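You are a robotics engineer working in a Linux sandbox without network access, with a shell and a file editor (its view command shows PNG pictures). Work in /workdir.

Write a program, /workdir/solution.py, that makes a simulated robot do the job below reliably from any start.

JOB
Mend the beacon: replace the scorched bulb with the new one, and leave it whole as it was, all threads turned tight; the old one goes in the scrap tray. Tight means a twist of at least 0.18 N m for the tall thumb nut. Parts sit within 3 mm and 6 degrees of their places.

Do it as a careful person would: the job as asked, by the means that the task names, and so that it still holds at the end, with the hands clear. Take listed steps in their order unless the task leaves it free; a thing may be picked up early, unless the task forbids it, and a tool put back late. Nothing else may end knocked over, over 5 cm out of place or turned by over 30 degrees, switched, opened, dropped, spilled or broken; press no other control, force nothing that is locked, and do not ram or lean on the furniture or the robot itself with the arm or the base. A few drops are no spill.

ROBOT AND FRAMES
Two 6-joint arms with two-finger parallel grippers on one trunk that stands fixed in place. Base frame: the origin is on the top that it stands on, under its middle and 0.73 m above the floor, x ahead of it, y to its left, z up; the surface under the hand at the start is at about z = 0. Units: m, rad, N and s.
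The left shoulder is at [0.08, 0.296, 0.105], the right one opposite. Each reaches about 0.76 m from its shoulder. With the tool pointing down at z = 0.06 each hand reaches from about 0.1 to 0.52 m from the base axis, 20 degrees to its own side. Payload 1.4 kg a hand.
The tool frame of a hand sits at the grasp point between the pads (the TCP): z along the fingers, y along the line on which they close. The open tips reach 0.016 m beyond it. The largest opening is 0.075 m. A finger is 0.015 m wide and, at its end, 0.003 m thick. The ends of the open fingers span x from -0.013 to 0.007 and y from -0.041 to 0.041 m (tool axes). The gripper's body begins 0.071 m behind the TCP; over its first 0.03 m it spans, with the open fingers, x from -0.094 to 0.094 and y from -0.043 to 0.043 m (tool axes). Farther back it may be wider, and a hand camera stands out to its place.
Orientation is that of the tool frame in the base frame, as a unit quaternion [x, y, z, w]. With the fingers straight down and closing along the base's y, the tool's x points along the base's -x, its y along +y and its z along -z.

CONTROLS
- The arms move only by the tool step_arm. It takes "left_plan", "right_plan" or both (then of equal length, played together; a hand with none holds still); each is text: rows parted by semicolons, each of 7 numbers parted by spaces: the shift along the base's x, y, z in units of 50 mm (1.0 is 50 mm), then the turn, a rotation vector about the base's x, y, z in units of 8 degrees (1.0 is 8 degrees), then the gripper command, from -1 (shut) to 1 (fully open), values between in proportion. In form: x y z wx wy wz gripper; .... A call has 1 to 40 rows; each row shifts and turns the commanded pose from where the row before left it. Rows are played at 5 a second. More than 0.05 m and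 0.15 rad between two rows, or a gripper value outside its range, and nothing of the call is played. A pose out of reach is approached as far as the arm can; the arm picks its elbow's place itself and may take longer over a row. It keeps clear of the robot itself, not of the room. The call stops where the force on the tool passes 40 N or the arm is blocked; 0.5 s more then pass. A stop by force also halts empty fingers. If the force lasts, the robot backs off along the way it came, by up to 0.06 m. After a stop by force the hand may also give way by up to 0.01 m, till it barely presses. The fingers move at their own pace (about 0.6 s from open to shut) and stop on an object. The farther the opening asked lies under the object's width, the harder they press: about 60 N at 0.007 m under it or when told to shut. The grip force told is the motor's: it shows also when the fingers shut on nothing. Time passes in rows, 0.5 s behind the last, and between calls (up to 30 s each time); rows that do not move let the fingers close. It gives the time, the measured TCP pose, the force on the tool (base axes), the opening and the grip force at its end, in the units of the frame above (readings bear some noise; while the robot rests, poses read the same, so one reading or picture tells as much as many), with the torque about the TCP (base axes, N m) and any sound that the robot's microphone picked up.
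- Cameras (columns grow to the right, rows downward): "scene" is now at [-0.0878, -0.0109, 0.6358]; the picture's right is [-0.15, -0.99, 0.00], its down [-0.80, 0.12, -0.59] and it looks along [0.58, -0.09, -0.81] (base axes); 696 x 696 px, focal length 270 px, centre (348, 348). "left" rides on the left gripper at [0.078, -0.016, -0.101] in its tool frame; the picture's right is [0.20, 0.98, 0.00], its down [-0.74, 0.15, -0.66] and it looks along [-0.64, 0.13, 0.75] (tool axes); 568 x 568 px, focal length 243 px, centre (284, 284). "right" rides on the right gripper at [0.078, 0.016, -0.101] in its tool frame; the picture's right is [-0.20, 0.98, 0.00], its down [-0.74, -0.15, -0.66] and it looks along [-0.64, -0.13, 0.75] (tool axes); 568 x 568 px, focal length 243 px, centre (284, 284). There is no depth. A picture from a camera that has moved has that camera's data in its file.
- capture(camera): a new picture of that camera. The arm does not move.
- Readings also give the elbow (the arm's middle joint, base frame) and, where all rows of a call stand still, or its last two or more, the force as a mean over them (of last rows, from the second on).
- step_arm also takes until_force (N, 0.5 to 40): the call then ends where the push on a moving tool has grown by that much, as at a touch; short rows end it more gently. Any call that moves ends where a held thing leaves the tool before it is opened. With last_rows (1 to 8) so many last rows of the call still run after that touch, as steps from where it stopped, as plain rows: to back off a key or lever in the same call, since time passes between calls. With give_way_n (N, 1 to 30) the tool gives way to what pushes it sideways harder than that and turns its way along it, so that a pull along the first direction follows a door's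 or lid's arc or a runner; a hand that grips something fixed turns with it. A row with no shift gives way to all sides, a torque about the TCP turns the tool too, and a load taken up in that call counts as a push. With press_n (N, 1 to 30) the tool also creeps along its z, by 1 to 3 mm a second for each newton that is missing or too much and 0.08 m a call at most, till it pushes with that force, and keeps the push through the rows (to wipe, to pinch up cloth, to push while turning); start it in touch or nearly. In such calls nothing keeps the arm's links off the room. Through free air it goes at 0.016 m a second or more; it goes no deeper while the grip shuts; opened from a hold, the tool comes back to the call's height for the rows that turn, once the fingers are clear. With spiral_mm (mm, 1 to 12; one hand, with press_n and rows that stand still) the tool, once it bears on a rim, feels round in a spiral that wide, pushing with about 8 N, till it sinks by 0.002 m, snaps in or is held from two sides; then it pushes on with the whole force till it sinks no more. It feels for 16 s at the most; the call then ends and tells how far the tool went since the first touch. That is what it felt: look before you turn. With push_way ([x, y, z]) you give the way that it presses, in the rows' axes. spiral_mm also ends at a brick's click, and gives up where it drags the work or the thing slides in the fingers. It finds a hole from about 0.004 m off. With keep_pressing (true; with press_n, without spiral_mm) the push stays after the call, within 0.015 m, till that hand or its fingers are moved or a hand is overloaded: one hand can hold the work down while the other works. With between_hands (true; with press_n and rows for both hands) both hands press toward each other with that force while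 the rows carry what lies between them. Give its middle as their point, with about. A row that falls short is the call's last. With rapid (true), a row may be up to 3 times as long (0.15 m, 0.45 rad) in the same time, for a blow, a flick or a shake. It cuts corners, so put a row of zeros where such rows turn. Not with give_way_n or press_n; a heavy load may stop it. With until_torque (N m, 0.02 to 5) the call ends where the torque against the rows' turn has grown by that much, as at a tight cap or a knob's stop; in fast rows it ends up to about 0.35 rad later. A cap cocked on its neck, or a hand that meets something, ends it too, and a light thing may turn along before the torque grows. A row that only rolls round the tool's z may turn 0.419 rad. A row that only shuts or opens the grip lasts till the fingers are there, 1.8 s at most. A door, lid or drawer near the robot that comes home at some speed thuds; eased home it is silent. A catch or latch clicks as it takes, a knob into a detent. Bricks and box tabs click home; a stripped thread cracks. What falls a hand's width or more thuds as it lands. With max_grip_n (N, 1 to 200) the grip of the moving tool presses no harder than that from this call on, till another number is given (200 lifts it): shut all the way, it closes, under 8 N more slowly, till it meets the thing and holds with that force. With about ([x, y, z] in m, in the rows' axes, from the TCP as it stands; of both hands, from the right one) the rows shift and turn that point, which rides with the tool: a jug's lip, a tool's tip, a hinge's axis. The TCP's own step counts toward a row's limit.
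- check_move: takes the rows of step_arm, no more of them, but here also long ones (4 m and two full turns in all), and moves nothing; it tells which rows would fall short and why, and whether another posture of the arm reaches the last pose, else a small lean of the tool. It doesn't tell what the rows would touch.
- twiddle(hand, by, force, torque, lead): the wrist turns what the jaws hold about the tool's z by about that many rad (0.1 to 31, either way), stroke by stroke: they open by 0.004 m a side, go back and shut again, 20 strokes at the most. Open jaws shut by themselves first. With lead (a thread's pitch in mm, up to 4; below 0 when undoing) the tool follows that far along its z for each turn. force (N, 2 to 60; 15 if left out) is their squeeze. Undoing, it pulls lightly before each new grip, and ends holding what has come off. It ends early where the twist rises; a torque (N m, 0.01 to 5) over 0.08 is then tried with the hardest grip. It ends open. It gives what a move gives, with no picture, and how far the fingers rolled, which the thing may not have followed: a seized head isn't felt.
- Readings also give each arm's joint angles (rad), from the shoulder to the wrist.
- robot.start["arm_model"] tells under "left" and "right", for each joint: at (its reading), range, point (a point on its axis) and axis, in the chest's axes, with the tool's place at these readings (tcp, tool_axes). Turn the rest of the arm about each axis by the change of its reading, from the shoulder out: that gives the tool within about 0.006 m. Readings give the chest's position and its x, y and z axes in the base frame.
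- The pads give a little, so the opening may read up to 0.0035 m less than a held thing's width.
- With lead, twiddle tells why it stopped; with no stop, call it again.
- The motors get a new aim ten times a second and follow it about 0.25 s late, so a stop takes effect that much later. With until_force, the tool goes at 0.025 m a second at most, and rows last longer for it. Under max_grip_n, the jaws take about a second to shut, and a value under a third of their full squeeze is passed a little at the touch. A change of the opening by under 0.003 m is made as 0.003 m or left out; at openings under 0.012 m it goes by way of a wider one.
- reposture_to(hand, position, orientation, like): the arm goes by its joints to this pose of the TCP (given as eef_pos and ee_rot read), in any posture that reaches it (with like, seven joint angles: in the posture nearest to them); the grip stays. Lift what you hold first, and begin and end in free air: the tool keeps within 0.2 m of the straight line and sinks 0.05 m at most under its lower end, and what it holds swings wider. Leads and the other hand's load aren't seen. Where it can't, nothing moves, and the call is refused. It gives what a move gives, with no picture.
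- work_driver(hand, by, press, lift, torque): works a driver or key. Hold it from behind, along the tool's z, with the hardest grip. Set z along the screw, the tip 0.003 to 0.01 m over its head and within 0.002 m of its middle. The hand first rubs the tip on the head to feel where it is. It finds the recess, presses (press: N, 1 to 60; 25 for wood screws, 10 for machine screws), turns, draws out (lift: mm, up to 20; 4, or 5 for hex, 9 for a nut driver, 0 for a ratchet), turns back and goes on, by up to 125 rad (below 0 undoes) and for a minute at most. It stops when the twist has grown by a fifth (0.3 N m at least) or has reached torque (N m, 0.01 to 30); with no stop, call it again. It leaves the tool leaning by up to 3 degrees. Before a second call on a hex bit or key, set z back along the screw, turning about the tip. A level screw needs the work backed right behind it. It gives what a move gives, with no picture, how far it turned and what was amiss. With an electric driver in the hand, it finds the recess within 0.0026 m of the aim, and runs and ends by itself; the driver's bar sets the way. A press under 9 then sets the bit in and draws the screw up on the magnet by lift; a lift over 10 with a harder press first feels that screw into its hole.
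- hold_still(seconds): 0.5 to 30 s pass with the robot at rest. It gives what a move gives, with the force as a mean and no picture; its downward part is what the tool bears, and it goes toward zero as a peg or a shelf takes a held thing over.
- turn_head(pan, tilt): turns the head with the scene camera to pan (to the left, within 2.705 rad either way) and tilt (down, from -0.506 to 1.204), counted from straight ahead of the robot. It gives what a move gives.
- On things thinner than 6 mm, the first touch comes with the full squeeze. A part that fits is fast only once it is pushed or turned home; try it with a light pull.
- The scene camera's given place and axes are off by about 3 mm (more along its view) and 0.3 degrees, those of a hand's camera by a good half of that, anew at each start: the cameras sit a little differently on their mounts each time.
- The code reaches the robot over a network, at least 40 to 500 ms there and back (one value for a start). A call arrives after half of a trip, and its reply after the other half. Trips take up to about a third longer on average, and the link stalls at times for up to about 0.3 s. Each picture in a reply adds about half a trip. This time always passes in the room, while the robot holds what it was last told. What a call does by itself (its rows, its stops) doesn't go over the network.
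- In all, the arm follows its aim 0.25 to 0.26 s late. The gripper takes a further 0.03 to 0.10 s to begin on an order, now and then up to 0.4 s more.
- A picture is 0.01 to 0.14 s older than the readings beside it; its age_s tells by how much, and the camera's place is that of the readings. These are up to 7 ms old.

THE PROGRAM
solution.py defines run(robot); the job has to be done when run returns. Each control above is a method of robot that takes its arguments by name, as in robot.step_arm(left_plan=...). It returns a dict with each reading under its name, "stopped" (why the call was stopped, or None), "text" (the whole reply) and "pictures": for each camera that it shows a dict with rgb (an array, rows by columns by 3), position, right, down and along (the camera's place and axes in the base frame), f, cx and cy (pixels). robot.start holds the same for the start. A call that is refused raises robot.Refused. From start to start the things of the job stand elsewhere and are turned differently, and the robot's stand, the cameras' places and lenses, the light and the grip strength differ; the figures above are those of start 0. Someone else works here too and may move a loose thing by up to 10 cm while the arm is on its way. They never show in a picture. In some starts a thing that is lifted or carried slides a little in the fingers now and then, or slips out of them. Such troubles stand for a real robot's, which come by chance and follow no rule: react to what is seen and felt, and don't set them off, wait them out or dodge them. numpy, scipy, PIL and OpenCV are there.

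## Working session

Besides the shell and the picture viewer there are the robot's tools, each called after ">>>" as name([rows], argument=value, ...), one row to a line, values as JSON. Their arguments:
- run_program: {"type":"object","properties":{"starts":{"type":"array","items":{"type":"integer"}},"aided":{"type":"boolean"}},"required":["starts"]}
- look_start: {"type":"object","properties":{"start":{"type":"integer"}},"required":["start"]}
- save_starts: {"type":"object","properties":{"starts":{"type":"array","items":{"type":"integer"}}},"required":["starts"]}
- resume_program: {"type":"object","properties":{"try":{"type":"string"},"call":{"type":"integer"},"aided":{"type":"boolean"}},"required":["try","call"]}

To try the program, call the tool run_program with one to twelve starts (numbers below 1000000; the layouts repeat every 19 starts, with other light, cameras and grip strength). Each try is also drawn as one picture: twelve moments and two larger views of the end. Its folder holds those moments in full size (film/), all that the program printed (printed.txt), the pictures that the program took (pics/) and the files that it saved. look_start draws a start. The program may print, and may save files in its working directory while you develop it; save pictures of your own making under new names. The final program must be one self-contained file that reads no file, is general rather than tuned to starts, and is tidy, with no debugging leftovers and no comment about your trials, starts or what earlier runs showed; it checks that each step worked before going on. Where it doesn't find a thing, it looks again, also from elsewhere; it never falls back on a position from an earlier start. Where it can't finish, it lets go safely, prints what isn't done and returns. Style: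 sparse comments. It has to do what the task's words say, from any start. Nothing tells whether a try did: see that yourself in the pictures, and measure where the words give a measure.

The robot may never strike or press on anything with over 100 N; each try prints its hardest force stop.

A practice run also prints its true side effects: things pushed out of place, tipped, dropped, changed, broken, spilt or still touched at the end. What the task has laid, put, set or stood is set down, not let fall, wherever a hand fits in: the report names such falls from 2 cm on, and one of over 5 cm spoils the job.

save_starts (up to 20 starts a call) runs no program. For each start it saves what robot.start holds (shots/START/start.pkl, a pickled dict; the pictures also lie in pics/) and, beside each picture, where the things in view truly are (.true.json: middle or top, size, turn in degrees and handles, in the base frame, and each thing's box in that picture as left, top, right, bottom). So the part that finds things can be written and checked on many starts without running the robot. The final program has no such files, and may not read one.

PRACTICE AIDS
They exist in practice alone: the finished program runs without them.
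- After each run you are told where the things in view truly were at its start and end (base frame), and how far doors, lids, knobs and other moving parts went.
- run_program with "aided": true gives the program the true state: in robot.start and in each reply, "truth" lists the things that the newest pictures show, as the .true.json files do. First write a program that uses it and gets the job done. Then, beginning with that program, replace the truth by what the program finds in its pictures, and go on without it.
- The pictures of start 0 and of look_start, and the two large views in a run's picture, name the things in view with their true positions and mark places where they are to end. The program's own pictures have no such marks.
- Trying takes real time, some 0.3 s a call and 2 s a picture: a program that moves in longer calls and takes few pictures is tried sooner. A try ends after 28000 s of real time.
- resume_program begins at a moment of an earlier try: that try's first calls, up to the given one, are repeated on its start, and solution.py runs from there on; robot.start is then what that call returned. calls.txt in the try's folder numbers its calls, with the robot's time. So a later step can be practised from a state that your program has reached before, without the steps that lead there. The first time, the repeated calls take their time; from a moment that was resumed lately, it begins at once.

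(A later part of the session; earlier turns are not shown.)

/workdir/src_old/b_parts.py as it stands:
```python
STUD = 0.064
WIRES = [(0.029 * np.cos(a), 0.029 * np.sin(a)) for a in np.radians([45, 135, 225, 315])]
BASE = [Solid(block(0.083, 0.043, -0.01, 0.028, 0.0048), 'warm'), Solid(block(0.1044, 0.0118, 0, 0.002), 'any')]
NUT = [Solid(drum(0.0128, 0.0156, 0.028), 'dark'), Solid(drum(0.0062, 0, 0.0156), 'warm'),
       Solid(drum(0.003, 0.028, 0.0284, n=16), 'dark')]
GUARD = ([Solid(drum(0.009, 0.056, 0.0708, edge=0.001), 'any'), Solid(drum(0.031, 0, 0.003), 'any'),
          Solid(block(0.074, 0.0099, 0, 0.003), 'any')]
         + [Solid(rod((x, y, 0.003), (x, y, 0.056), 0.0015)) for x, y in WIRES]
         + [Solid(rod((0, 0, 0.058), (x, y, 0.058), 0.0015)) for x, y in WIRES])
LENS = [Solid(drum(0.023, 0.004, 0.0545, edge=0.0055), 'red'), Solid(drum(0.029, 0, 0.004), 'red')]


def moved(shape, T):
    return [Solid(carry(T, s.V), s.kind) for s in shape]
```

```bash
cd /workdir; ls; wc -l src/*; cat build.py; cat hook.py; cat ed.py
```

```text
Ms.pkl
__pycache__
ba0.py
ba1.json
ba1.py
build.py
cal0.py
cal2.pkl
dbg.py
dev.py
devlib.py
ed.py
exp.py
fing.py
fit0.py
fr.py
hook.py
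kin.py
meas.py
mont.py
pics
rect.py
runs
shots
show.py
solution.py
src
src_old
start0
state
t0.py
t1.py
t_acc.py
t_cal.py
t_plan.py
t_scene.py
t_tour.py
tips.py
v
wall.py
x_views.py
  192 src/a_geom.py
  129 src/b_parts.py
  200 src/c_vision.py
  148 src/d_arm.py
  142 src/e_rig.py
  141 src/f_room.py
  209 src/g_eyes.py
  149 src/h_plan.py
  494 src/i_job.py
   11 src/z_run.py
 1815 total
import glob,sys
s=''.join(open(f).read() for f in sorted(glob.glob('/workdir/src/[a-z]_*.py')))
if len(sys.argv)>1:
    o=dict(a.split('=') for a in sys.argv[2:])
    s+=open('/workdir/hook.py').read()+'\nRESUME=%r\nLAST=%r\n'%((o['try'],int(o['call'])) if 'try' in o else None,int(o['last']) if 'last' in o else None)
    if 'extra' in o: s+=open(o['extra']).read()
open('/workdir/solution.py','w').write(s);compile(s,'solution.py','exec')


# ======== development hook
import pickle, sys, os, time, traceback
sys.path.insert(0, '/workdir')
from dbg import drawfit, tile
np.set_printoptions(precision=1, suppress=True, linewidth=190)
U = np.array([1e3, 1e3, 1e3, 57.3, 57.3, 57.3])
class Counting:
    def __init__(s, robot, n=0): s.r, s.n, s.start, s.Refused, s.t = robot, n, robot.start, robot.Refused, 0
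    def __getattr__(s, k):
        def f(**a):
            s.n += 1
            r = getattr(s.r, k)(**a); s.t = r.get('t', s.t)
            for l in r['text'].split('\n'):
                if l.startswith(('heard', 'stopped')) or (k == 'check_move' and 'fall short' in l): log('   !', l[:260])
            return r
        return f
G_ = {}
def log(*a):
    r = G_['robot']; line = '[%d %.0f] ' % (r.n, r.t) + ' '.join(str(x) for x in a)
    open('trace.txt', 'a').write(line + '\n')
_print = print
def print(*a): log('PRINT', *a); _print('[%d]' % G_['robot'].n, *a)
def tr(part):
    job = G_['job']; name = {'thumb nut': 'tall thumb nut', 'guard': 'wire guard', 'lens': 'red lens', 'diffuser': 'clear diffuser'}.get(part.name, part.name)
    c = [t for t in job.rig.now.get('truth') or [] if t['name'] == name]
    if not c or part.pose is None: return ''
    t = min(c, key=lambda t: norm(t['centre'] - part.centre()))
    return 'err %s tilt %.0f/%s' % ((part.centre() - t['centre']) * 1e3, np.degrees(lean(part.pose)), t['tilt'])
def fs(f): return '(%d %.2f %.0f)' % (f.count, f.share, f.merit)
def snap(tag, fits):
    n = G_['robot'].n; os.makedirs('fits', exist_ok=True)
    try: cv2.imwrite('fits/%04d_%s.jpg' % (n, tag.replace(' ', '')), np.ascontiguousarray(drawfit(fits, k=4, pad=25)[..., ::-1]))
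    except Exception as e: log('snap failed', e)
def wrapm(cls, name, after=None, before=None):
    old = getattr(cls, name)
    def new(self, *a, **k):
        if before: before(self, *a, **k)
        r = old(self, *a, **k)
        if after: after(self, r, *a, **k)
        return r
    setattr(cls, name, new)
def desc(T): return "(%.3f,%.3f,%.3f h%.0f t%.0f)" % (*T[:3, 3], np.degrees(heading(np.cross(T[:3, 1], UP))), np.degrees(np.arcsin(-T[2, 0])))
def eyed(tag):
    def f(e, r, part, view, *a, **k):
        near, wide, fit = e.last
        log('  ', tag, part.name, fs(near), fs(wide), 'WIDE' if fit is not near else '', 'off', fit.off * U, (log6(r) * U if isinstance(r, np.ndarray) else round(float(r), 4) if r is not None else r), tr(part)); snap(tag + '_' + part.name, fit)
    return f
for n_ in ('refind', 'in_hand', 'seated'): wrapm(Eyes, n_, eyed(n_))
wrapm(Eyes, 'sightings', lambda e, r, p, v: log('   sightings', v.name, [(round(s, 2), np.round(p.centre(T), 3).tolist()) for s, T in r[:3]]))
def seen(c, f, v, *a, **k):
    log('   beacon', v.name, f.ok, fs(f), f.off * U)
    if not f.ok and f.count > 20: snap('beacon', f)
wrapm(Calibration, 'see_beacon', seen)
wrapm(Job, 'confirm', lambda j, r, p, T: log('confirm', p.name, r, p.place, tr(p)))
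wrapm(Job, 'travel', before=lambda j, h, T=None, *a: log('travel', h, desc(T) if T is not None else 'home'))
wrapm(Rig, 'creep', lambda g, r, h, T, *a, **k: log('   creep', a, gap(T, g.tool(h)) * U, g.now[h + '_contact_force']))
wrapm(Rig, 'settle', lambda g, r, h, T, *a, **k: log('   settle', gap(T, g.tool(h)) * U))
wrapm(Rig, 'jaws', lambda g, r, h, *a: log('   jaws', np.round(a, 4).tolist(), r, g.now[h + '_gripper_force']))
wrapm(Rig, 'anchor', before=lambda g, h: log('   anchor', h, gap(g.chain[h].forward(g.aim[h])[0], g.reading(h)) * U))
wrapm(Job, 'strokes', lambda j, r, n, s, a, b: log('strokes', s[0], np.degrees(s[2:]), round(a, 1), 'twist', j.rig.twist(s[0]), 'w', j.rig.width(s[0]), j.rig.now[s[0] + '_gripper_force']))
wrapm(Rig, 'relax', before=lambda g, h: log('   relax twist', g.twist(h)))
def thaw(png, d):
    v = View(dict(rgb=cv2.imdecode(png, 1), f=d['f'], cx=0, cy=0, position=np.zeros(3), right=(1, 0, 0), down=(0, 1, 0), along=(0, 0, 1)), d['name'])
    d['blind'] = cv2.imdecode(d['blind'], 0); v.__dict__.update(d); return v
def store(path, job, what):
    rig = job.rig; keep = rig.robot, rig.now, job.views, job.eyes.__dict__.copy()
    rig.robot, rig.now, job.views = None, {k: v for k, v in rig.now.items() if k != 'pictures'}, []
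    job.eyes.last = job.eyes.latest = None
    class P(pickle.Pickler):
        def reducer_override(s, o):
            if (isinstance(o, type) or o is thaw) and globals().get(o.__name__) is o: return getattr, (NS, o.__name__)
            if isinstance(o, View):
                d = {k: v for k, v in o.__dict__.items() if k not in ('rgb', 'F', '_slopes')}; d['blind'] = cv2.imencode('.png', o.blind)[1]
                return thaw, (cv2.imencode('.png', np.ascontiguousarray(o.rgb))[1], d)
            return NotImplemented
        def persistent_id(s, o): return 'ns' if o is NS else None
    with open(path, 'wb') as f: P(f).dump((job, what))
    rig.robot, rig.now, job.views = keep[:3]; job.eyes.__dict__.update(keep[3])
def save(job, i): store('state_%d.pkl' % G_['robot'].n, job, i)
def case(tag):
    def f(e, *a, **k):
        if G_.get('offline'): return
        os.makedirs('cases', exist_ok=True); store('cases/%04d_%s.pkl' % (G_['robot'].n, tag), G_['job'], a)
    return f
for n_ in ('refind', 'in_hand', 'seated', 'sightings', 'refind_tray'): wrapm(Eyes, n_, before=case(n_))
wrapm(Calibration, 'see_beacon', before=case('beacon'))
wrapm(Job, 'confirm', before=case('confirm'))
class NS_:
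    def __getattr__(s, k): return globals()[k]
NS = NS_()
def load(path):
    class Un(pickle.Unpickler):
        def persistent_load(s, k): return NS
    return Un(open(path, 'rb')).load()
def run(robot):
    G_['robot'] = rb = Counting(robot)
    if RESUME:
        job, first = load('/workdir/runs/%s/state_%d.pkl' % RESUME); job.rig.robot = rb; rb.n = RESUME[1]
        fresh = make_parts()
        for p, f in zip(job.room.parts, fresh):
            for k, v in f.__dict__.items():
                if k not in ('place', 'pose', 'untouched', 'hand', 'grip', 'taken_from', 'twist') or k not in p.__dict__: setattr(p, k, v)
    else: job, first = Job(rb), 0
    G_['job'] = job
    if 'setup' in globals(): setup(job)
    steps = list(job.steps())
    for i, (name, step) in list(enumerate(steps))[first:LAST]:
        if i: save(job, i)
        _print('[%d %.0f] == %d %s' % (rb.n, rb.t, i, name)); log('==', i, name)
        try: step()
        except (Trouble, Setback, robot.Refused) as trouble:
            print('Stopped:', trouble); job.give_up(); return
        except Exception:
            _print(traceback.format_exc()); return
    if LAST: save(job, LAST)
    _print('[%d %.0f] done' % (rb.n, rb.t))
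def sub(f,a,b):
    f='/workdir/'+(f if f.endswith('.py') else __import__('glob').glob('src/%s_*.py'%f)[0])
    s=open(f).read(); assert s.count(a)==1,(f,a[:80],s.count(a)); open(f,'w').write(s.replace(a,b))
def between(f,a,b,new):
    f='/workdir/'+(f if f.endswith('.py') else __import__('glob').glob('src/%s_*.py'%f)[0])
    s=open(f).read(); assert s.count(a)==1,(f,a[:80],s.count(a)); i=s.index(a); j=s.index(b,i+len(a)) if b else len(s); open(f,'w').write(s[:i]+new+s[j:])
```

```bash
cd /workdir; cat src/i_job.py src/z_run.py
```

```text
# ---------------------------------------------------------------- the job

PECKS = [(0, 0), (0, 0)] + [(r * np.cos(a), r * np.sin(a)) for r, start in ((0.0012, 0), (0.0022, 0.6))
                            for a in start + np.arange(5) * 0.8 * np.pi]
TURN = 2 * np.pi
TIGHT = 0.38


class Job:
    def __init__(self, robot):
        self.rig = Rig(robot)
        self.room = Room(self.rig)
        self.eyes, self.plan, self.cal = Eyes(self.room), Planner(self.room), self.rig.cal
        *self.nuts, self.guard, self.lens, self.diffuser, self.old, self.new = self.room.parts
        self.new.place = 'lost'
        self.active, self.calibrated, self.views = None, set(), []

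    # ---- moving about

    def held(self):
        return next((p for p in self.room.parts if p.place == 'hand'), None)

    def travel(self, hand, T=None, clear=0.022):
        """Go to a tool pose, or home, while the other arm waits at home."""
        rig, part = self.rig, self.held()
        if self.active not in (None, hand):
            self.travel(self.active)
        self.active, rig.lead[hand] = hand, np.zeros(6)
        if T is None or norm(gap(rig.tool(hand), T) * (1, 1, 1, 0.1, 0.1, 0.1)) > 0.06:
            rig.nudge[hand] = np.zeros(6)
        goal = self.room.home[hand] if T is None else self.cal.joints(hand, shifted(T, -rig.nudge[hand]))
        if rig.chain[hand].margin(goal) < 0:
            raise Setback('the %s hand cannot reach that far' % hand)
        dots = hand_dots(hand, rig.width(hand), [b.at(inv(part.grip)) for b in part.bulk] if part else ())
        for _ in range(2):
            way = self.room.route(hand, rig.q(hand), goal, dots, self.room.lumps(hand), clear)
            rows = rig.rows(hand, way)
            rig.play(hand, rows + rows[-1:])
            miss = gap(rig.reading(hand), rig.chain[hand].forward(goal)[0])
            if norm(miss[:3]) < 0.009 and norm(miss[3:]) < 0.04:
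                break
            rig.anchor(hand)
        else:
            if norm(miss[:3]) > 0.02 or norm(miss[3:]) > 0.09:
                self.room.shunned += [(hand, T)] if T is not None else []
                raise Setback('the %s hand fell short' % hand)
        if T is None:
            self.active = None

    def stow(self):
        if self.active:
            self.travel(self.active)

    def permit(self, hand, *poses):
        """Make sure that the robot will go to these tool poses."""
        if not self.rig.allowed(hand, [self.rig.joints(hand, T) for T in poses]):
            self.room.shunned += [(hand, T) for T in poses]
            raise Setback('the %s arm would come too near the robot' % hand)

    def back_off(self):
        """After a setback: keep hold of what is still held, else open, and rise."""
        rig, hand, part = self.rig, self.active, self.held()
        if hand is None:
            return
        if part and abs(rig.width(hand) + 0.001 - part.pinched(part.grip)[1]) > 0.008:
            part.place = 'lost'
        if not self.held():
            rig.relax(hand)
            rig.jaws(hand, min(FULL, max(rig.opening[hand], rig.width(hand) + 0.01)))
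        T = rig.tool(hand)
        high = [dz for dz in (0.065, 0.05, 0.035, 0.02, 0.01) if T[2, 3] + dz < 0.15
                and rig.chain[hand].margin(self.cal.joints(hand, raised(T, dz))) > 0.02]
        if high:
            rig.glide(hand, raised(T, high[0]), 0.008)
        rig.anchor(hand)

    def persist(self, step, what, tries=10):
        """Repeat a step until it says that it is done."""
        for _ in range(tries):
            try:
                if step():
                    return
            except (Setback, self.rig.robot.Refused) as setback:
                print('%s: %s' % (what, setback))
                try:
                    self.back_off()
                except (Setback, self.rig.robot.Refused):
                    self.rig.anchor(self.active)
        raise Trouble('could not ' + what)

    # ---- looking

    def survey(self):
        rig, eyes, room = self.rig, self.eyes, self.room
        for hand in HANDS:
            rig.anchor(hand)
            rig.play(hand, rig.rows(hand, [room.home[hand]]))
        wanted = [eyes.find_beacon, eyes.find_tray, eyes.find_leaflet]
        for pan, tilt in [(None, None), (0, 1.0), (0.5, 1.0), (-0.5, 1.0), (0, 0.7)]:
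            if pan is not None:
                rig.call('turn_head', pan=pan, tilt=tilt)
            view = rig.look('scene')
            while wanted and wanted[0](view):
                wanted.pop(0)
            if not wanted:
                room.fence()
                self.views = [view]
                return
        raise Trouble('could not find the beacon, the tray and the leaflet')

    def calibrate(self, hand):
        """Learn an arm's errors from some looks at the beacon."""
        rig, good = self.rig, 0
        centre = carry(self.cal.beacon(), 0.04 * UP)
        if hand in self.calibrated:
            return
        rig.jaws(hand, FULL)
        for away, turn, tilt in [(0.17, 0, 0.5), (0.13, -0.9, 0.15), (0.12, 0.9, 0.15), (0.11, 0, 0.7),
                                 (0.14, 0.5, 0.3), (0.14, -0.5, 0.3), (0.2, 0, 0.7)]:
            clear = 0.02 if good > 1 else 0.032
            cost, T = self.plan.vantage(hand, centre, away, turn, tilt, clear)
            if np.isinf(cost):
                continue
            self.travel(hand, T, clear + 0.005)
            view = self.eyes.look(hand, learn_mount=good < 2)
            good += view.placed
            self.views.append(view)
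            if good > 3:
                self.calibrated.add(hand)
                return
        raise Setback('the %s camera does not make out the beacon' % hand)

    def peer(self, point, turn=0.0, away=0.085):
        """A close picture of a point, from the hand that is best placed."""
        options = {h: self.plan.vantage(h, point, away, turn, 0.15) for h in HANDS}
        hand = min(HANDS, key=lambda h: options[h][0] - 0.5 * (h == self.active) - 0.3 * (h in self.calibrated))
        if np.isinf(options[hand][0]):
            return None
        self.calibrate(hand)
        self.travel(hand, options[hand][1])
        return self.eyes.look(hand)

    def confirm(self, part, T):
        """Look closely at where a lost part seems to be, from two sides."""
        eyes, p = self.eyes, part.centre(T)
        for turn in (0.5, -0.6):
            view = self.peer(p, turn)
            if view is None:
                return False
            guesses = list(part.rests(p[:2], floor=eyes.floor(p)))
            fit = eyes.recognise(part, view, guesses + ([] if turn > 0 else [T]), 0.022 if turn > 0 else 0.008)
            if fit.share < SEEN or fit.merit < 8:
                return False
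            T, p = fit.T, part.centre(fit.T)
        part.pose = T
        self.eyes.classify(part)
        return True

    def search(self, part):
        """Find a part anywhere within reach: from the head first, then with the hands."""
        B, tried = self.cal.beacon(), []
        sweeps = [carry(B, (x, y, 0)) for x, y in ((0, -0.08), (0.16, 0), (-0.16, 0), (0, 0.1), (0.1, -0.16), (-0.1, -0.16))]
        for point in [None] * 2 + sweeps:
            if point is not None:
                self.views = [v for v in [self.peer(point, away=0.17)] if v]
            elif not self.views:
                self.stow()
                self.views = [self.eyes.look('scene')]
            found = sorted((f for v in self.views for f in self.eyes.sightings(part, v)), key=lambda f: -f[0])
            self.views = []
            for support, T in found[:3]:
                if support > 0.25 and all(norm(part.centre(T) - p) > 0.02 for p in tried):
                    if self.confirm(part, T):
                        return
                    tried.append(part.centre(T))
        raise Setback('the %s is not to be seen' % part.name)

    # ---- taking and putting down

    def approach(self, hand, part, grip, opening, rise):
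        """Bring the open fingers round a part."""
        rig = self.rig
        self.calibrate(hand)
        self.travel(hand, raised(part.pose @ grip, rise))
        rig.jaws(hand, opening)
        view, before = self.eyes.look(hand, part), part.pose
        if part.place != 'seat':
            if not self.eyes.refind(part, view):
                part.place, self.views = 'lost', [view]
                raise Setback('the %s is no longer there' % part.name)
            self.eyes.classify(part)
            change = inv(before) @ part.pose
            if norm(part.centre() - part.centre(before)) > 0.006 or lean(change) > 0.2:
                raise Setback('the %s has moved' % part.name)
            if part.turned:
                part.pose = part.pose @ about('z', -heading(change[:, 0]))
        T = part.pose @ grip
        self.permit(hand, T)
        rig.creep(hand, raised(T, rise))
        rig.creep(hand, T, pace=0.005)
        if rig.tool(hand)[2, 3] > T[2, 3] + 0.005:
            raise Setback('the fingers met something at the %s' % part.name)

    def grasp(self, hand, part, grip):
        rig = self.rig
        width = rig.jaws(hand, 0.0, part.force)
        if not -0.005 < width - part.pinched(grip)[1] < 0.003:
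            part.place = 'seat' if part.place == 'seat' else 'lost'
            raise Setback('the grip on the %s reads %.4f m' % (part.name, width))
        part.grip, part.hand = part.squeezed(inv(part.pose) @ rig.tool(hand)), hand
        part.taken_from = heading(grip[:3, 2] - grip[:3, 0])

    def lift(self, hand, part):
        rig, T = self.rig, self.rig.tool(hand)
        was, part.place, part.untouched = part.place, 'hand', False
        top = raised(T, self.plan.rise(part, was in ('seat', 'perch')))
        if was not in ('seat', 'perch'):
            return rig.glide(hand, top, 0.01)
        rig.creep(hand, top, pace=0.004)
        for pull in (8, 16):
            if rig.tool(hand)[2, 3] < top[2, 3] - 0.008:
                rig.creep(hand, top, -pull)
        if rig.tool(hand)[2, 3] < top[2, 3] - 0.008:
            part.place = 'seat'
            raise Setback('the %s does not come off' % part.name)

    def take(self, part, goals):
        """Pick a part up for the first of the goals that can be reached; returns that goal."""
        for goal in goals:
            choice = self.plan.taking(part, goal)
            if choice:
                hand, grip = choice
                self.approach(hand, part, grip, self.plan.opening(part, grip),
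                              self.plan.rise(part, part.place in ('seat', 'perch')))
                self.grasp(hand, part, grip)
                self.lift(hand, part)
                return goal
        part.place = part.place if part.place == 'seat' else 'lost'
        raise Setback('no hand can take the %s' % part.name)

    def feel(self, part):
        """Check by width and by sight how a part sits in the hand; returns how far it has slid."""
        if abs(self.rig.width(part.hand) + 0.001 - part.pinched(part.grip)[1]) > 0.008:
            raise Setback('the %s has slipped out' % part.name)
        return self.eyes.in_hand(part, self.eyes.look(part.hand))

    def bear(self, part, goal):
        """Carry a part to above its goal, minding that it may slide; returns the goal pose."""
        for _ in range(3):
            cost, G = self.plan.placing(part.hand, part, part.grip, goal)
            if np.isinf(cost):
                break
            self.travel(part.hand, raised(G @ part.grip, self.plan.rise(part, goal == 'seat')))
            if self.feel(part) < 0.003:
                self.permit(part.hand, G @ part.grip)
                return G
        raise Setback('no good way to put down the %s' % part.name)

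    def release(self, part, place, T, rise):
        rig, hand = self.rig, part.hand
        rig.relax(hand)
        part.place, part.pose = place, T
        rig.jaws(hand, self.plan.opening(part, part.grip))
        rig.glide(hand, raised(rig.tool(hand), rise), 0.01)
        return self.eyes.look(hand, part)

    def set_down(self, part, goal):
        rig, hand = self.rig, part.hand
        G = self.bear(part, goal)
        floor = TRAY_FLOOR if goal == 'tray' else 0.0
        if goal == 'tray':
            before = self.room.tray
            if not self.eyes.refind_tray(self.eyes.latest) or norm(gap(before, self.room.tray)[:3]) > 0.012:
                self.eyes.find_tray(self.eyes.look('scene'))
                raise Setback('the tray has moved')
        G = part.laid(pose(R=G[:3, :3]), part.centre(G)[:2], floor)
        rig.glide(hand, raised(G @ part.grip, 0.012), 0.012)
        if rig.creep(hand, G @ part.grip, 2.5) > 0.008:
            raise Setback('something is under the %s' % part.name)
        view = self.release(part, 'table', part.settled(rig.tool(hand) @ inv(part.grip), floor), RISE)
        if not self.eyes.refind(part, view):
            part.place, self.views = 'lost', [view]
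            raise Setback('the %s did not stay where it was put' % part.name)
        self.eyes.classify(part)

    def fit_on(self, part):
        """Lower a part onto its seat, trying round about while it meets the rim."""
        rig, hand = self.rig, part.hand
        G = inv(self.cal.beacon()) @ self.bear(part, 'seat')
        stop = THREAD if part.threaded else 0.0

        def tool(height, aside=(0, 0)):
            return shifted(self.cal.beacon() @ G, (*aside, height)) @ part.grip

        if part.clear > part.mouth + 0.005:
            rig.settle(hand, tool(part.clear + 0.005), 0.0008, 2)
            rig.creep(hand, tool(part.mouth + 0.004), pace=0.005)
        for aside in PECKS:
            for _ in range(3):
                rig.settle(hand, tool(part.mouth + 0.004, aside))
                self.feel(part)
                if norm(gap(rig.tool(hand), tool(part.mouth + 0.004, aside))[:2]) < 0.0006:
                    break
            rig.creep(hand, tool(max(stop, part.mouth - 0.006), aside), 2, 0.002)
            if rig.tool(hand)[2, 3] < tool(part.mouth - 0.003)[2, 3]:
                rig.creep(hand, tool(stop, aside), 4, 0.002)
                self.feel(part)
                if rig.tool(hand)[2, 3] < tool(stop + 0.0027)[2, 3]:
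                    break
            rig.creep(hand, tool(part.mouth + 0.004, aside))
        else:
            rig.creep(hand, tool(part.clear + 0.012), pace=0.005)
            raise Setback('the %s does not go onto its seat' % part.name)
        if part is self.new:
            self.push_home(part)
        if part.threaded:
            self.start_thread(part)
        view = self.release(part, 'seat', raised(self.cal.beacon() @ G, stop), min(RISE, self.plan.rise(part, True)))
        off = self.eyes.seated(part, view, stop)
        if off is not None and (off[2, 3] > 0.0035 or lean(off) > 0.12):
            part.place, part.pose = 'perch', part.pose @ off
            raise Setback('the %s sits too high' % part.name)

    def push_home(self, bulb):
        rig, hand = self.rig, bulb.hand
        q, rig.heard = rig.q(hand), ''
        for force in (10, 14, 17, 20, 23, 26, 29, 32):
            rows = rig.rows(hand, [rig.pushing(hand, q, force)], 0.004)
            if rig.play(hand, rows + rows[-1:], may_stop=True) or 'snap' in rig.heard:
                break
        rig.play(hand, rig.rows(hand, [q], 0.005))
        if 'snap' not in rig.heard:
            raise Setback('the bulb did not snap in')

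    def bring(self, part, goal):
        """Get a part to stand on the 'table', or into the 'tray', or onto its 'seat'."""
        def step():
            if part.place == 'lost':
                self.search(part)
            if part.place == goal and (goal != 'table' or part.upright() or part is not self.new):
                return True
            if part.place == 'hand':
                can_stand = np.isfinite(self.plan.placing(part.hand, part, part.grip, 'stand')[0])
                return self.set_down(part, 'stand' if can_stand else 'rest')
            if part.threaded and part.place == 'seat':
                self.unscrew(part)
                return self.set_down(part, 'stand')
            if goal == 'tray':
                goals = ['tray', 'between', 'lie']
            elif part.upright():
                goals = ['seat', 'between'] if goal == 'seat' else ['stand']
            else:
                goals = ['stand', 'lie']
            reached = self.take(part, goals)
            return self.fit_on(part) if reached == 'seat' else self.set_down(part, reached)

        self.persist(step, 'bring the %s to the %s' % (part.name, goal), 14)

    # ---- the nuts

    def round_nut(self, nut, tilt, yaws, height):
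        return raised(pose(self.room.seat(nut)[:3, 3]) @ nut.held_at(yaws, tilt), height)

    def height(self, nut):
        return nut.pose[2, 3] - nut.seat[2, 3]

    def wind(self, nut, angle):
        nut.pose = raised(self.room.seat(nut), np.clip(self.height(nut) + angle / TURN * PITCH, 0, THREAD))
        nut.untouched = False

    def reach_nut(self, nut, undo):
        choice = self.plan.sweep(nut)
        if not choice:
            raise Setback('no hand has room to turn the nut')
        hand, tilt, low, high = choice
        start, end = (low, high) if undo else (high, low)
        self.approach(hand, nut, inv(nut.pose) @ self.round_nut(nut, tilt, start, self.height(nut)), nut.width + 0.012, 0.03)
        self.permit(hand, *self.round_nut(nut, tilt, np.linspace(start, end, 6), self.height(nut)))
        return hand, tilt, start, end

    def arc(self, hand, nut, tilt, a, b, opening, start=None, swing=0.28):
        yaws = np.linspace(a, b, 2 + int(abs(b - a) / swing / 0.95))[1:]
        qs = self.rig.joints(hand, self.round_nut(nut, tilt, yaws, self.height(nut)))
        rows = self.rig.rows(hand, qs, swing=swing, start=start, opening=opening)
        return rows + rows[-1:]

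    def strokes(self, nut, sweep, angle, bite):
        """Turn a nut by about that angle in whole strokes; begins open at the sweep's start, ends shut at its end."""
        rig, (hand, tilt, start, end) = self.rig, sweep
        wide, shut, rows = nut.width + 0.012, nut.width - bite, [(rig.aim[hand], nut.width + 0.012)]
        for k in range(max(1, int(round(angle / abs(end - start))))):
            if k:
                rows += [(rows[-1][0], wide)] + self.arc(hand, nut, tilt, end, start, wide, rows[-1][0])
            self.wind(nut, end - start)
            rows += [(rows[-1][0], shut)] + self.arc(hand, nut, tilt, start, end, shut, rows[-1][0])
        rig.play(hand, rows[1:], rapid=True, max_grip_n=200)
        if abs(rig.width(hand) - nut.width) > 0.004:
            raise Setback('the fingers missed the nut')

    def return_stroke(self, nut, sweep):
        rig, (hand, tilt, start, end) = self.rig, sweep
        wide = nut.width + 0.012
        rig.play(hand, [(rig.aim[hand], wide)] + self.arc(hand, nut, tilt, end, start, wide), rapid=True)

    def unscrew(self, nut):
        """Undo a nut until a light pull brings it off; ends with it in the hand."""
        rig, sweep = self.rig, self.reach_nut(nut, True)
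        hand = sweep[0]
        for angle in [(THREAD - self.height(nut)) / PITCH * TURN + 1.5] + [2.5] * 12:
            self.strokes(nut, sweep, angle, 0.005)
            aim, T = rig.aim[hand], rig.tool(hand)
            rig.glide(hand, raised(T, 0.01), 0.004)
            if rig.tool(hand)[2, 3] > T[2, 3] + 0.004:
                nut.pose = raised(self.room.seat(nut), THREAD)
                nut.grip, nut.hand, nut.place = nut.squeezed(inv(nut.pose) @ T), hand, 'hand'
                rig.jaws(hand, 0.0, nut.force)
                return rig.glide(hand, raised(T, 0.026), 0.008)
            rig.play(hand, [(aim, rig.opening[hand])] * 2)
            self.return_stroke(nut, sweep)
        raise Setback('the nut does not come off')

    def start_thread(self, nut):
        rig, hand = self.rig, nut.hand
        axis = pose(self.room.seat(nut)[:3, 3])
        qs = rig.joints(hand, axis @ about('z', np.linspace(0, -0.8, 8)[1:]) @ inv(axis) @ rig.tool(hand))
        rig.play(hand, rig.rows(hand, [rig.pushing(hand, q, 2) for q in qs]))

    def tighten(self, nut):
        """Run a nut down with a light grip, then turn it firmly until the twist is there."""
        rig, sweep = self.rig, self.reach_nut(nut, False)
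        hand, tilt, start, end = sweep
        free = self.height(nut) / PITCH * TURN - 2 * (start - end)
        if free > 0:
            self.strokes(nut, sweep, free, 0.003)
            self.return_stroke(nut, sweep)
        for _ in range(int(4 * TURN / (start - end))):
            rig.jaws(hand, nut.width - 0.007)
            yaw = start
            while yaw > end + 0.05 and abs(rig.twist(hand)) < TIGHT:
                to = end if abs(rig.twist(hand)) < 0.17 and yaw == start else max(end, yaw - 0.12)
                if rig.play(hand, self.arc(hand, nut, tilt, yaw, to, rig.opening[hand], swing=0.13), True,
                            **({'until_torque': 0.2} if yaw - to > 0.13 else {})):
                    to = min(start - 0.01, start + wrap(heading(np.cross(rig.tool(hand)[:3, 1], UP)) - start))
                self.wind(nut, to - yaw)
                yaw = to
            nut.twist = abs(rig.twist(hand))
            rig.relax(hand)
            if nut.twist >= TIGHT:
                break
            self.return_stroke(nut, (hand, tilt, start, yaw))
        rig.jaws(hand, nut.width + 0.012)
        rig.glide(hand, raised(rig.tool(hand), 0.03), 0.01)
        off = self.eyes.seated(nut, self.eyes.look(hand, nut))
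        return nut.twist >= TIGHT and (off is None or off[2, 3] < 0.003)

    def fasten(self, nut):
        def step():
            self.bring(nut, 'seat')
            if self.tighten(nut):
                nut.pose = self.room.seat(nut)
                return True
            print('the nut is not down tight; taking it off to start again')
            self.bring(nut, 'table')

        self.persist(step, 'tighten the nut', 4)

    # ---- the whole

    def steps(self):
        covers = [self.guard, self.lens, self.diffuser]
        yield 'find the things', self.survey
        yield 'stand the new bulb up', lambda: self.bring(self.new, 'table')
        for part in self.nuts + covers:
            yield 'take off the ' + part.name, lambda part=part: self.bring(part, 'table')
        yield 'put the scorched bulb in the tray', lambda: self.bring(self.old, 'tray')
        for part in [self.new] + covers[::-1]:
            yield 'fit the ' + part.name, lambda part=part: self.bring(part, 'seat')
        for nut in self.nuts[::-1]:
            yield 'fit and tighten a thumb nut', lambda nut=nut: self.fasten(nut)
        yield 'withdraw the hands', lambda: self.persist(lambda: not self.stow(), 'withdraw the hands', 3)

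    def give_up(self):
        def step():
            if self.held():
                self.set_down(self.held(), 'rest')
            self.stow()
            return True

        try:
            self.persist(step, 'let go', 3)
        except Trouble as trouble:
            print(trouble)


def run(robot):
    job = Job(robot)
    steps = list(job.steps())
    for i, (name, step) in enumerate(steps):
        try:
            step()
        except (Trouble, Setback, robot.Refused) as trouble:
            job.give_up()
            print('Stopped: %s. Not done: %s.' % (trouble, ', '.join(name for name, _ in steps[i:])))
            return
    print('The beacon is mended.')
```

```bash
cd /workdir; cat src/a_geom.py src/b_parts.py
```

```text
"""Mend the beacon: take it apart, swap the bulb, and build it up again."""
import copy

import cv2
import numpy as np
from scipy.ndimage import map_coordinates
from scipy.spatial import ConvexHull
from scipy.spatial.transform import Rotation

inv = np.linalg.inv
norm = np.linalg.norm
HANDS = ('left', 'right')
UP = np.array([0.0, 0.0, 1.0])
FULL = 0.075


class Trouble(Exception):
    """The job cannot go on."""


class Setback(Exception):
    """A step did not work and is worth another try."""


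# ---------------------------------------------------------------- poses

def spin(v):
    v = np.array(v, float)
    return Rotation.from_rotvec(v.reshape(-1, 3)).as_matrix().reshape(v.shape + (3,))


def rotvec(R):
    return Rotation.from_matrix(R[..., :3, :3].reshape(-1, 3, 3)).as_rotvec().reshape(R.shape[:-2] + (3,))


def pose(p=(0, 0, 0), R=np.eye(3)):
    T = np.zeros(np.broadcast_shapes(np.shape(p)[:-1], R.shape[:-2]) + (4, 4))
    T[..., :3, :3], T[..., :3, 3], T[..., 3, 3] = R, p, 1
    return T


def about(axis, angle):
    return pose(R=spin(np.multiply.outer(angle, np.eye(3)['xyz'.index(axis)])))


def flat(x, y, yaw=0.0, z=0.0):
    return pose((x, y, z)) @ about('z', yaw)


def exp6(x):
    return pose(x[:3], spin(x[3:]))


def log6(T):
    return np.r_[T[:3, 3], rotvec(T)]


def gap(A, B):
    """Shift and turn, in the world's axes, that lead from pose A to pose B."""
    turn = rotvec(B[..., :3, :3] @ A[..., :3, :3].swapaxes(-1, -2))
    return np.concatenate([B[..., :3, 3] - A[..., :3, 3], turn], -1)


def shifted(T, d):
    d = np.asarray(d, float)
    return pose(T[..., :3, 3] + d[..., :3], spin(d[..., 3:]) @ T[..., :3, :3] if d.shape[-1] > 3 else T[..., :3, :3])


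def raised(T, dz):
    return shifted(T, np.multiply.outer(dz, UP))


def carry(T, P):
    return np.asarray(P) @ T[..., :3, :3].swapaxes(-1, -2) + (T[:3, 3] if T.ndim == 2 else T[..., None, :3, 3])


def unit(v):
    return np.asarray(v, float) / max(norm(v), 1e-12)


def square(R):
    u, _, v = np.linalg.svd(R)
    return u @ v


def heading(v):
    return np.arctan2(v[..., 1], v[..., 0])


def wrap(a, period=2 * np.pi):
    return (a + period / 2) % period - period / 2


def lean(T):
    return np.arccos(np.clip(T[..., 2, 2], -1, 1))


def facing(yaw, tilt=0.0):
    """Tool axes: fingers down, leaning by tilt toward the heading yaw, in which the camera looks."""
    return about('z', yaw) @ about('y', -np.asarray(tilt)) @ np.diag([-1.0, 1.0, -1.0, 1.0])


def grid(*axes):
    return [a.ravel() for a in np.meshgrid(*axes, indexing='ij')]


def doubt(T, frame, errors):
    """Covariance of pose T, in its own frame, from errors of shift and turn (columns) in another frame."""
    M = inv(T) @ frame
    R = M[:3, :3]
    A = np.block([[R, np.cross(M[:3, 3], R.T).T], [np.zeros((3, 3)), R]]) @ errors
    return A @ A.T


# ---------------------------------------------------------------- shapes

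class Solid:
    """A convex piece; kind says how its outline shows (None: it only hides others)."""

    def __init__(self, points, kind=None):
        self.V, self.kind = np.array(points, float), kind
        self.planes = np.unique(np.round(ConvexHull(self.V).equations, 7), axis=0)
        self.middle = (self.V.min(0) + self.V.max(0)) / 2
        self.radius = norm(self.V - self.middle, axis=1).max()

    def hides(self, eye, P, slack):
        D = P - eye
        length = norm(D, axis=1)
        near = norm(np.cross(D, self.middle - eye), axis=1) < self.radius * length
        out = np.zeros(len(P), bool)
        if near.any():
            den = D[near] @ self.planes[:, :3].T
            t = -(self.planes[:, :3] @ eye + self.planes[:, 3]) / np.where(np.abs(den) < 1e-12, 1e-12, den)
            t0, t1 = np.where(den < 0, t, -9).max(1), np.where(den >= 0, t, 9).min(1)
            out[near] = (t0 < t1) & (t1 > 0) & (t0 < 1 - (slack / length)[near])
        return out


class Lump:
    """A box with its upright edges rounded by r: the rough bulk of a thing that the arms keep clear of."""

    def __init__(self, r, z0, z1, hx=0.0, hy=0.0, x=0.0, y=0.0):
        self.r, self.half, self.T = r, np.array([hx, hy, (z1 - z0) / 2]), pose((x, y, (z0 + z1) / 2))

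    def at(self, T):
        lump = copy.copy(self)
        lump.T = T @ self.T
        return lump

    def distance(self, P):
        def corner(a, b):
            return np.sqrt(np.maximum(a, 0) ** 2 + np.maximum(b, 0) ** 2) + np.minimum(np.maximum(a, b), 0)
        d = np.abs((P - self.T[:3, 3]) @ self.T[:3, :3]) - self.half
        return corner(corner(d[..., 0], d[..., 1]) - self.r, d[..., 2])

    def dots(self):
        a, k = grid((np.arange(8) + 0.5) * np.pi / 4, (-1, 0, 1))
        way = np.c_[np.cos(a), np.sin(a), 0 * a]
        return carry(self.T, (np.sign(way) + np.outer(k, UP)) * self.half + self.r * way)


def lathe(*rings, x=0.0, n=32):
    return np.array([(x + r * np.cos(a), r * np.sin(a), z) for r, z in rings for a in np.arange(n) * 2 * np.pi / n])


def drum(r, z0, z1, x=0.0, edge=0.0, n=32):
    arc = np.linspace(0, np.pi / 2, 4 if edge else 1)
    return lathe((r, z0), *zip(r - edge * (1 - np.cos(arc)), z1 - edge * (1 - np.sin(arc))), x=x, n=n)


def block(hx, hy, z0, z1, edge=0.0, x=0.0):
    arc = np.linspace(0, np.pi / 2, 4 if edge else 1)
    d = np.array([(np.cos(a) * np.cos(b), np.sin(a) * np.cos(b), np.sin(b)) for a in arc for b in arc])
    half = np.array([hx, hy, (z1 - z0) / 2]) - edge
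    corners = [np.array([i, j, k]) * (half + edge * d) for i in (-1, 1) for j in (-1, 1) for k in (-1, 1)]
    return np.vstack(corners) + (x, 0, (z0 + z1) / 2)


def rod(a, b, r):
    a, b = np.array(a, float), np.array(b, float)
    u = unit(np.cross(b - a, (0.3, 0.5, 0.8)))
    v = np.cross(unit(b - a), u)
    return np.array([p + r * (u * np.cos(t) + v * np.sin(t)) for p in (a, b) for t in np.arange(10) * np.pi / 5])


def fingers(width, kind='dark'):
    levels = [(0.0162, 0.005, -0.0073, 0.00255), (-0.012, 0.0058, -0.0289, 0.007), (-0.062, 0.006, -0.0492, 0.0278)]
    return [Solid([(x, side * (width / 2 + 0.0004 + y), z) for z, near, far, thick in pair
                   for x, y in ((near, 0), (far, 0), (near, thick), (far, 0.3 * thick))], kind)
            for side in (-1, 1) for pair in zip(levels, levels[1:])]


# ---------------------------------------------------------------- the things of the job

STUD, PITCH, THREAD = 0.064, 0.001, 0.006
WIRES = [(0.029 * np.cos(a), 0.029 * np.sin(a)) for a in np.radians([45, 135, 225, 315])]

BASE = ([Solid(block(0.0829, 0.0427, -0.01, 0.028, 0.0049), 'warm'), Solid(block(0.1043, 0.0115, 0, 0.0028), 'any'),
         Solid(drum(0.0203, 0.028, 0.03), 'any'), Solid(drum(0.0122, 0.03, 0.037), 'dark')]
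        + [Solid(drum(0.009, 0.028, 0.032, x), 'any') for x in (-STUD, STUD)]
        + [Solid(drum(0.0029, 0.032, 0.0454, x, n=16), 'any') for x in (-STUD, STUD)])
BASE_BULK = [Lump(0.004, 0, 0.028, 0.079, 0.039), Lump(0, 0, 0.005, 0.105, 0.012), Lump(0.02, 0.028, 0.038),
             Lump(0.004, 0.028, 0.046, x=-STUD), Lump(0.004, 0.028, 0.046, x=STUD)]

TRAY = [Solid(block(0.06, 0.045, 0, 0.026, 0.003), 'warm')]
TRAY_FLOOR = 0.004
TRAY_BULK = ([Lump(0, 0, TRAY_FLOOR, 0.06, 0.045)]
             + [Lump(0.003, 0, 0.026, 0, 0.042, x=x) for x in (-0.057, 0.057)]
             + [Lump(0.003, 0, 0.026, 0.057, 0, y=y) for y in (-0.042, 0.042)])

EASEL = about('x', np.radians(-29.5))
LEAFLET = [Solid(carry(EASEL, block(0.2124, 0.001, 0, 0.303)), 'warm')]
LEAFLET_BULK = [Lump(0.005, 0, 0.305, 0.212, 0.01, y=0.01).at(EASEL), Lump(0, 0, 0.12, 0.212, 0.06, y=0.135)]


def moved(shape, T, shown=True):
    solids = [copy.copy(s) for s in shape]
    for s in solids:
        normals = s.planes[:, :3] @ T[:3, :3].T
        s.V, s.middle, s.kind = carry(T, s.V), carry(T, s.middle), s.kind if shown else None
        s.planes = np.c_[normals, s.planes[:, 3] - normals @ T[:3, 3]]
    return solids


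class Part:
    """A loose part: its make, its seat on the beacon, and where it is now.

    It is pinched at height pinch, depth beyond the TCP, where it is width wide. Over its seat, the tight fit
    begins at height mouth, and it is free of what it covers at height clear. It rests at the angles in leans.
    """

    def __init__(self, name, shape, bulk, seat, width, pinch, depth, force, mouth, clear, leans,
                 tilt=0.25, turned=True, threaded=False):
        self.name, self.shape, self.bulk, self.seat = name, shape, bulk, pose(seat)
        self.width, self.pinch, self.depth, self.force, self.tilt = width, pinch, depth, force, tilt
        self.mouth, self.clear, self.leans = mouth, clear, np.radians(leans)
        self.turned, self.threaded = turned, threaded
        self.V = np.vstack([s.V for s in shape])
        self.middle = np.array([0, 0, self.V[:, 2].max() / 2])
        self.radius = norm(self.V[:, :2], axis=1).max()
        self.place, self.pose, self.untouched = 'seat', None, True
        self.hand = self.grip = None
        self.taken_from = self.twist = 0.0

    def laid(self, R, xy, floor=0.0):
        """Poses with the turns R that touch the floor and have the part's middle over xy."""
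        middle = R[..., :3, :3] @ self.middle
        low = (R[..., 2, :3] @ self.V.T).min(-1)
        return shifted(R, np.stack(np.broadcast_arrays(*(xy - middle[..., :2]).T, floor - low), -1))

    def rests(self, xy, step=np.pi / 12, floor=0.0):
        turns = [about('z', yaw) @ about('y', a) @ about('z', np.pi / 2) for a in self.leans
                 for yaw in (np.arange(0, 2 * np.pi, step) if np.sin(a) > 0.1 else
                             [0] if self.turned else np.arange(0, np.pi, step / 2))]
        return self.laid(np.array(turns), xy, floor)

    def settled(self, T, floor=0.0):
        """The rest that the part comes to when let go at T."""
        off = self.leans[np.abs(self.leans - lean(T)).argmin()] - lean(T)
        R = pose(R=spin(off * unit(np.cross(UP, T[:3, 2]))) @ T[:3, :3])
        return self.laid(R, self.centre(T)[:2], floor)

    def centre(self, T=None):
        return carry(self.pose if T is None else T, self.middle)

    def upright(self):
        return lean(self.pose) < 0.3

    def held_at(self, yaw, tilt):
        """Tool poses in the part's frame; from the side the fingers reach only a little past its axis."""
        depth = np.where(np.abs(tilt) < 0.8, self.depth, 0.016 - min(0.2 * self.width, 0.008))
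        return pose((0, 0, self.pinch)) @ facing(yaw, tilt) @ pose(np.multiply.outer(-depth, UP))

    def held_by_ends(self, down, tilt, side, skew, aside):
        R = about('z', down) @ about('x', skew) @ about('z', tilt) @ about('y', np.pi / 2) @ about('z', side * np.pi / 2)
        return pose(self.middle) @ R @ pose(np.outer(aside, (1, 0, 0)) - 0.0115 * UP)

    def pinched(self, grip):
        """The point between the pads, and the part's width there."""
        return (self.middle, 2 * self.middle[2]) if abs(grip[2, 1]) > 0.7 else (self.pinch * UP, self.width)

    def squeezed(self, grip):
        """The grip after the pads have centred the part and turned it flat against them."""
        point, T = self.pinched(grip)[0], inv(grip)
        axis = T[:3, 2]
        flush = unit(axis * ((0, 1, 0) if abs(axis[1]) > 0.7 else (1, 0, 1)))
        R = spin(np.cross(axis, flush)) @ T[:3, :3]
        return inv(pose(carry(T, point) * (1, 0, 1) - R @ point, R))


def make_parts():
    nut = [Solid(drum(0.0128, 0.0151, 0.0278), 'dark'), Solid(drum(0.0064, 0, 0.0151), 'warm'),
           Solid(drum(0.0031, 0.0278, 0.028, n=16), 'dark')]
    guard = ([Solid(drum(0.009, 0.0558, 0.0707, edge=0.001), 'any'), Solid(drum(0.0311, 0, 0.0029), 'any'),
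              Solid(block(0.0739, 0.0097, 0, 0.0029), 'any')]
             + [Solid(drum(0.0042, 0.0029, 0.0031, x, n=16), 'any') for x in (-STUD, STUD)]
             + [Solid(rod((x, y, 0.003), (x, y, 0.056), 0.0015)) for x, y in WIRES]
             + [Solid(rod((0, 0, 0.058), (x, y, 0.058), 0.0015)) for x, y in WIRES])
    guard_bulk = [Lump(0.002, 0, 0.0595, 0.02, 0.02), Lump(0.009, 0.056, 0.071), Lump(0, 0, 0.003, 0.074, 0.01),
                  Lump(0.031, 0, 0.003)]
    lens = [Solid(lathe((0.0234, 0.0508), (0.0207, 0.0538)), 'red'), Solid(drum(0.0288, 0, 0.0038), 'red'),
            Solid(drum(0.0233, 0.0038, 0.0508))]
    diffuser = [Solid(drum(0.0167, 0, 0.0443), 'any'), Solid(lathe((0.0167, 0.0443), (0.0153, 0.0464)), 'any'),
                Solid(drum(0.014, 0.0464, 0.0466), 'light')]

    def bulb(name, kind, force):
        shape = [Solid(drum(0.01, 0.0145, 0.0404, edge=0.003), kind), Solid(drum(0.0075, 0, 0.0145), 'any'),
                 Solid(drum(0.0046, 0.0404, 0.0406, n=16), 'any')]
        return Part(name, shape, [Lump(0.01, 0, 0.04)], (0, 0, 0.028), 0.02, 0.029, 0.008, force, 0.01, 0.01,
                    (0, 90, 180))

    return [Part('thumb nut', nut, [Lump(0.0128, 0, 0.028)], (x, 0, 0.035), 0.0256, 0.0218, 0.0097, 20, 0.011, 0.011,
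                 (0, 67, 90, 180), tilt=0.0, threaded=True) for x in (STUD, -STUD)] + [
        Part('guard', guard, guard_bulk, (0, 0, 0.032), 0.018, 0.0665, 0.011, 30, 0.014, 0.051, (0, 99), turned=False),
        Part('lens', lens, [Lump(0.023, 0, 0.0545), Lump(0.029, 0, 0.004)], (0, 0, 0.028), 0.047, 0.036, 0.004, 15,
             0.005, 0.047, (0, 97, 180)),
        Part('diffuser', diffuser, [Lump(0.0167, 0, 0.047)], (0, 0, 0.028), 0.0334, 0.032, 0.004, 12, 0.005, 0.04,
             (0, 90, 180)),
        bulb('scorched bulb', 'dark', 18), bulb('new bulb', 'warm', 28)]
```

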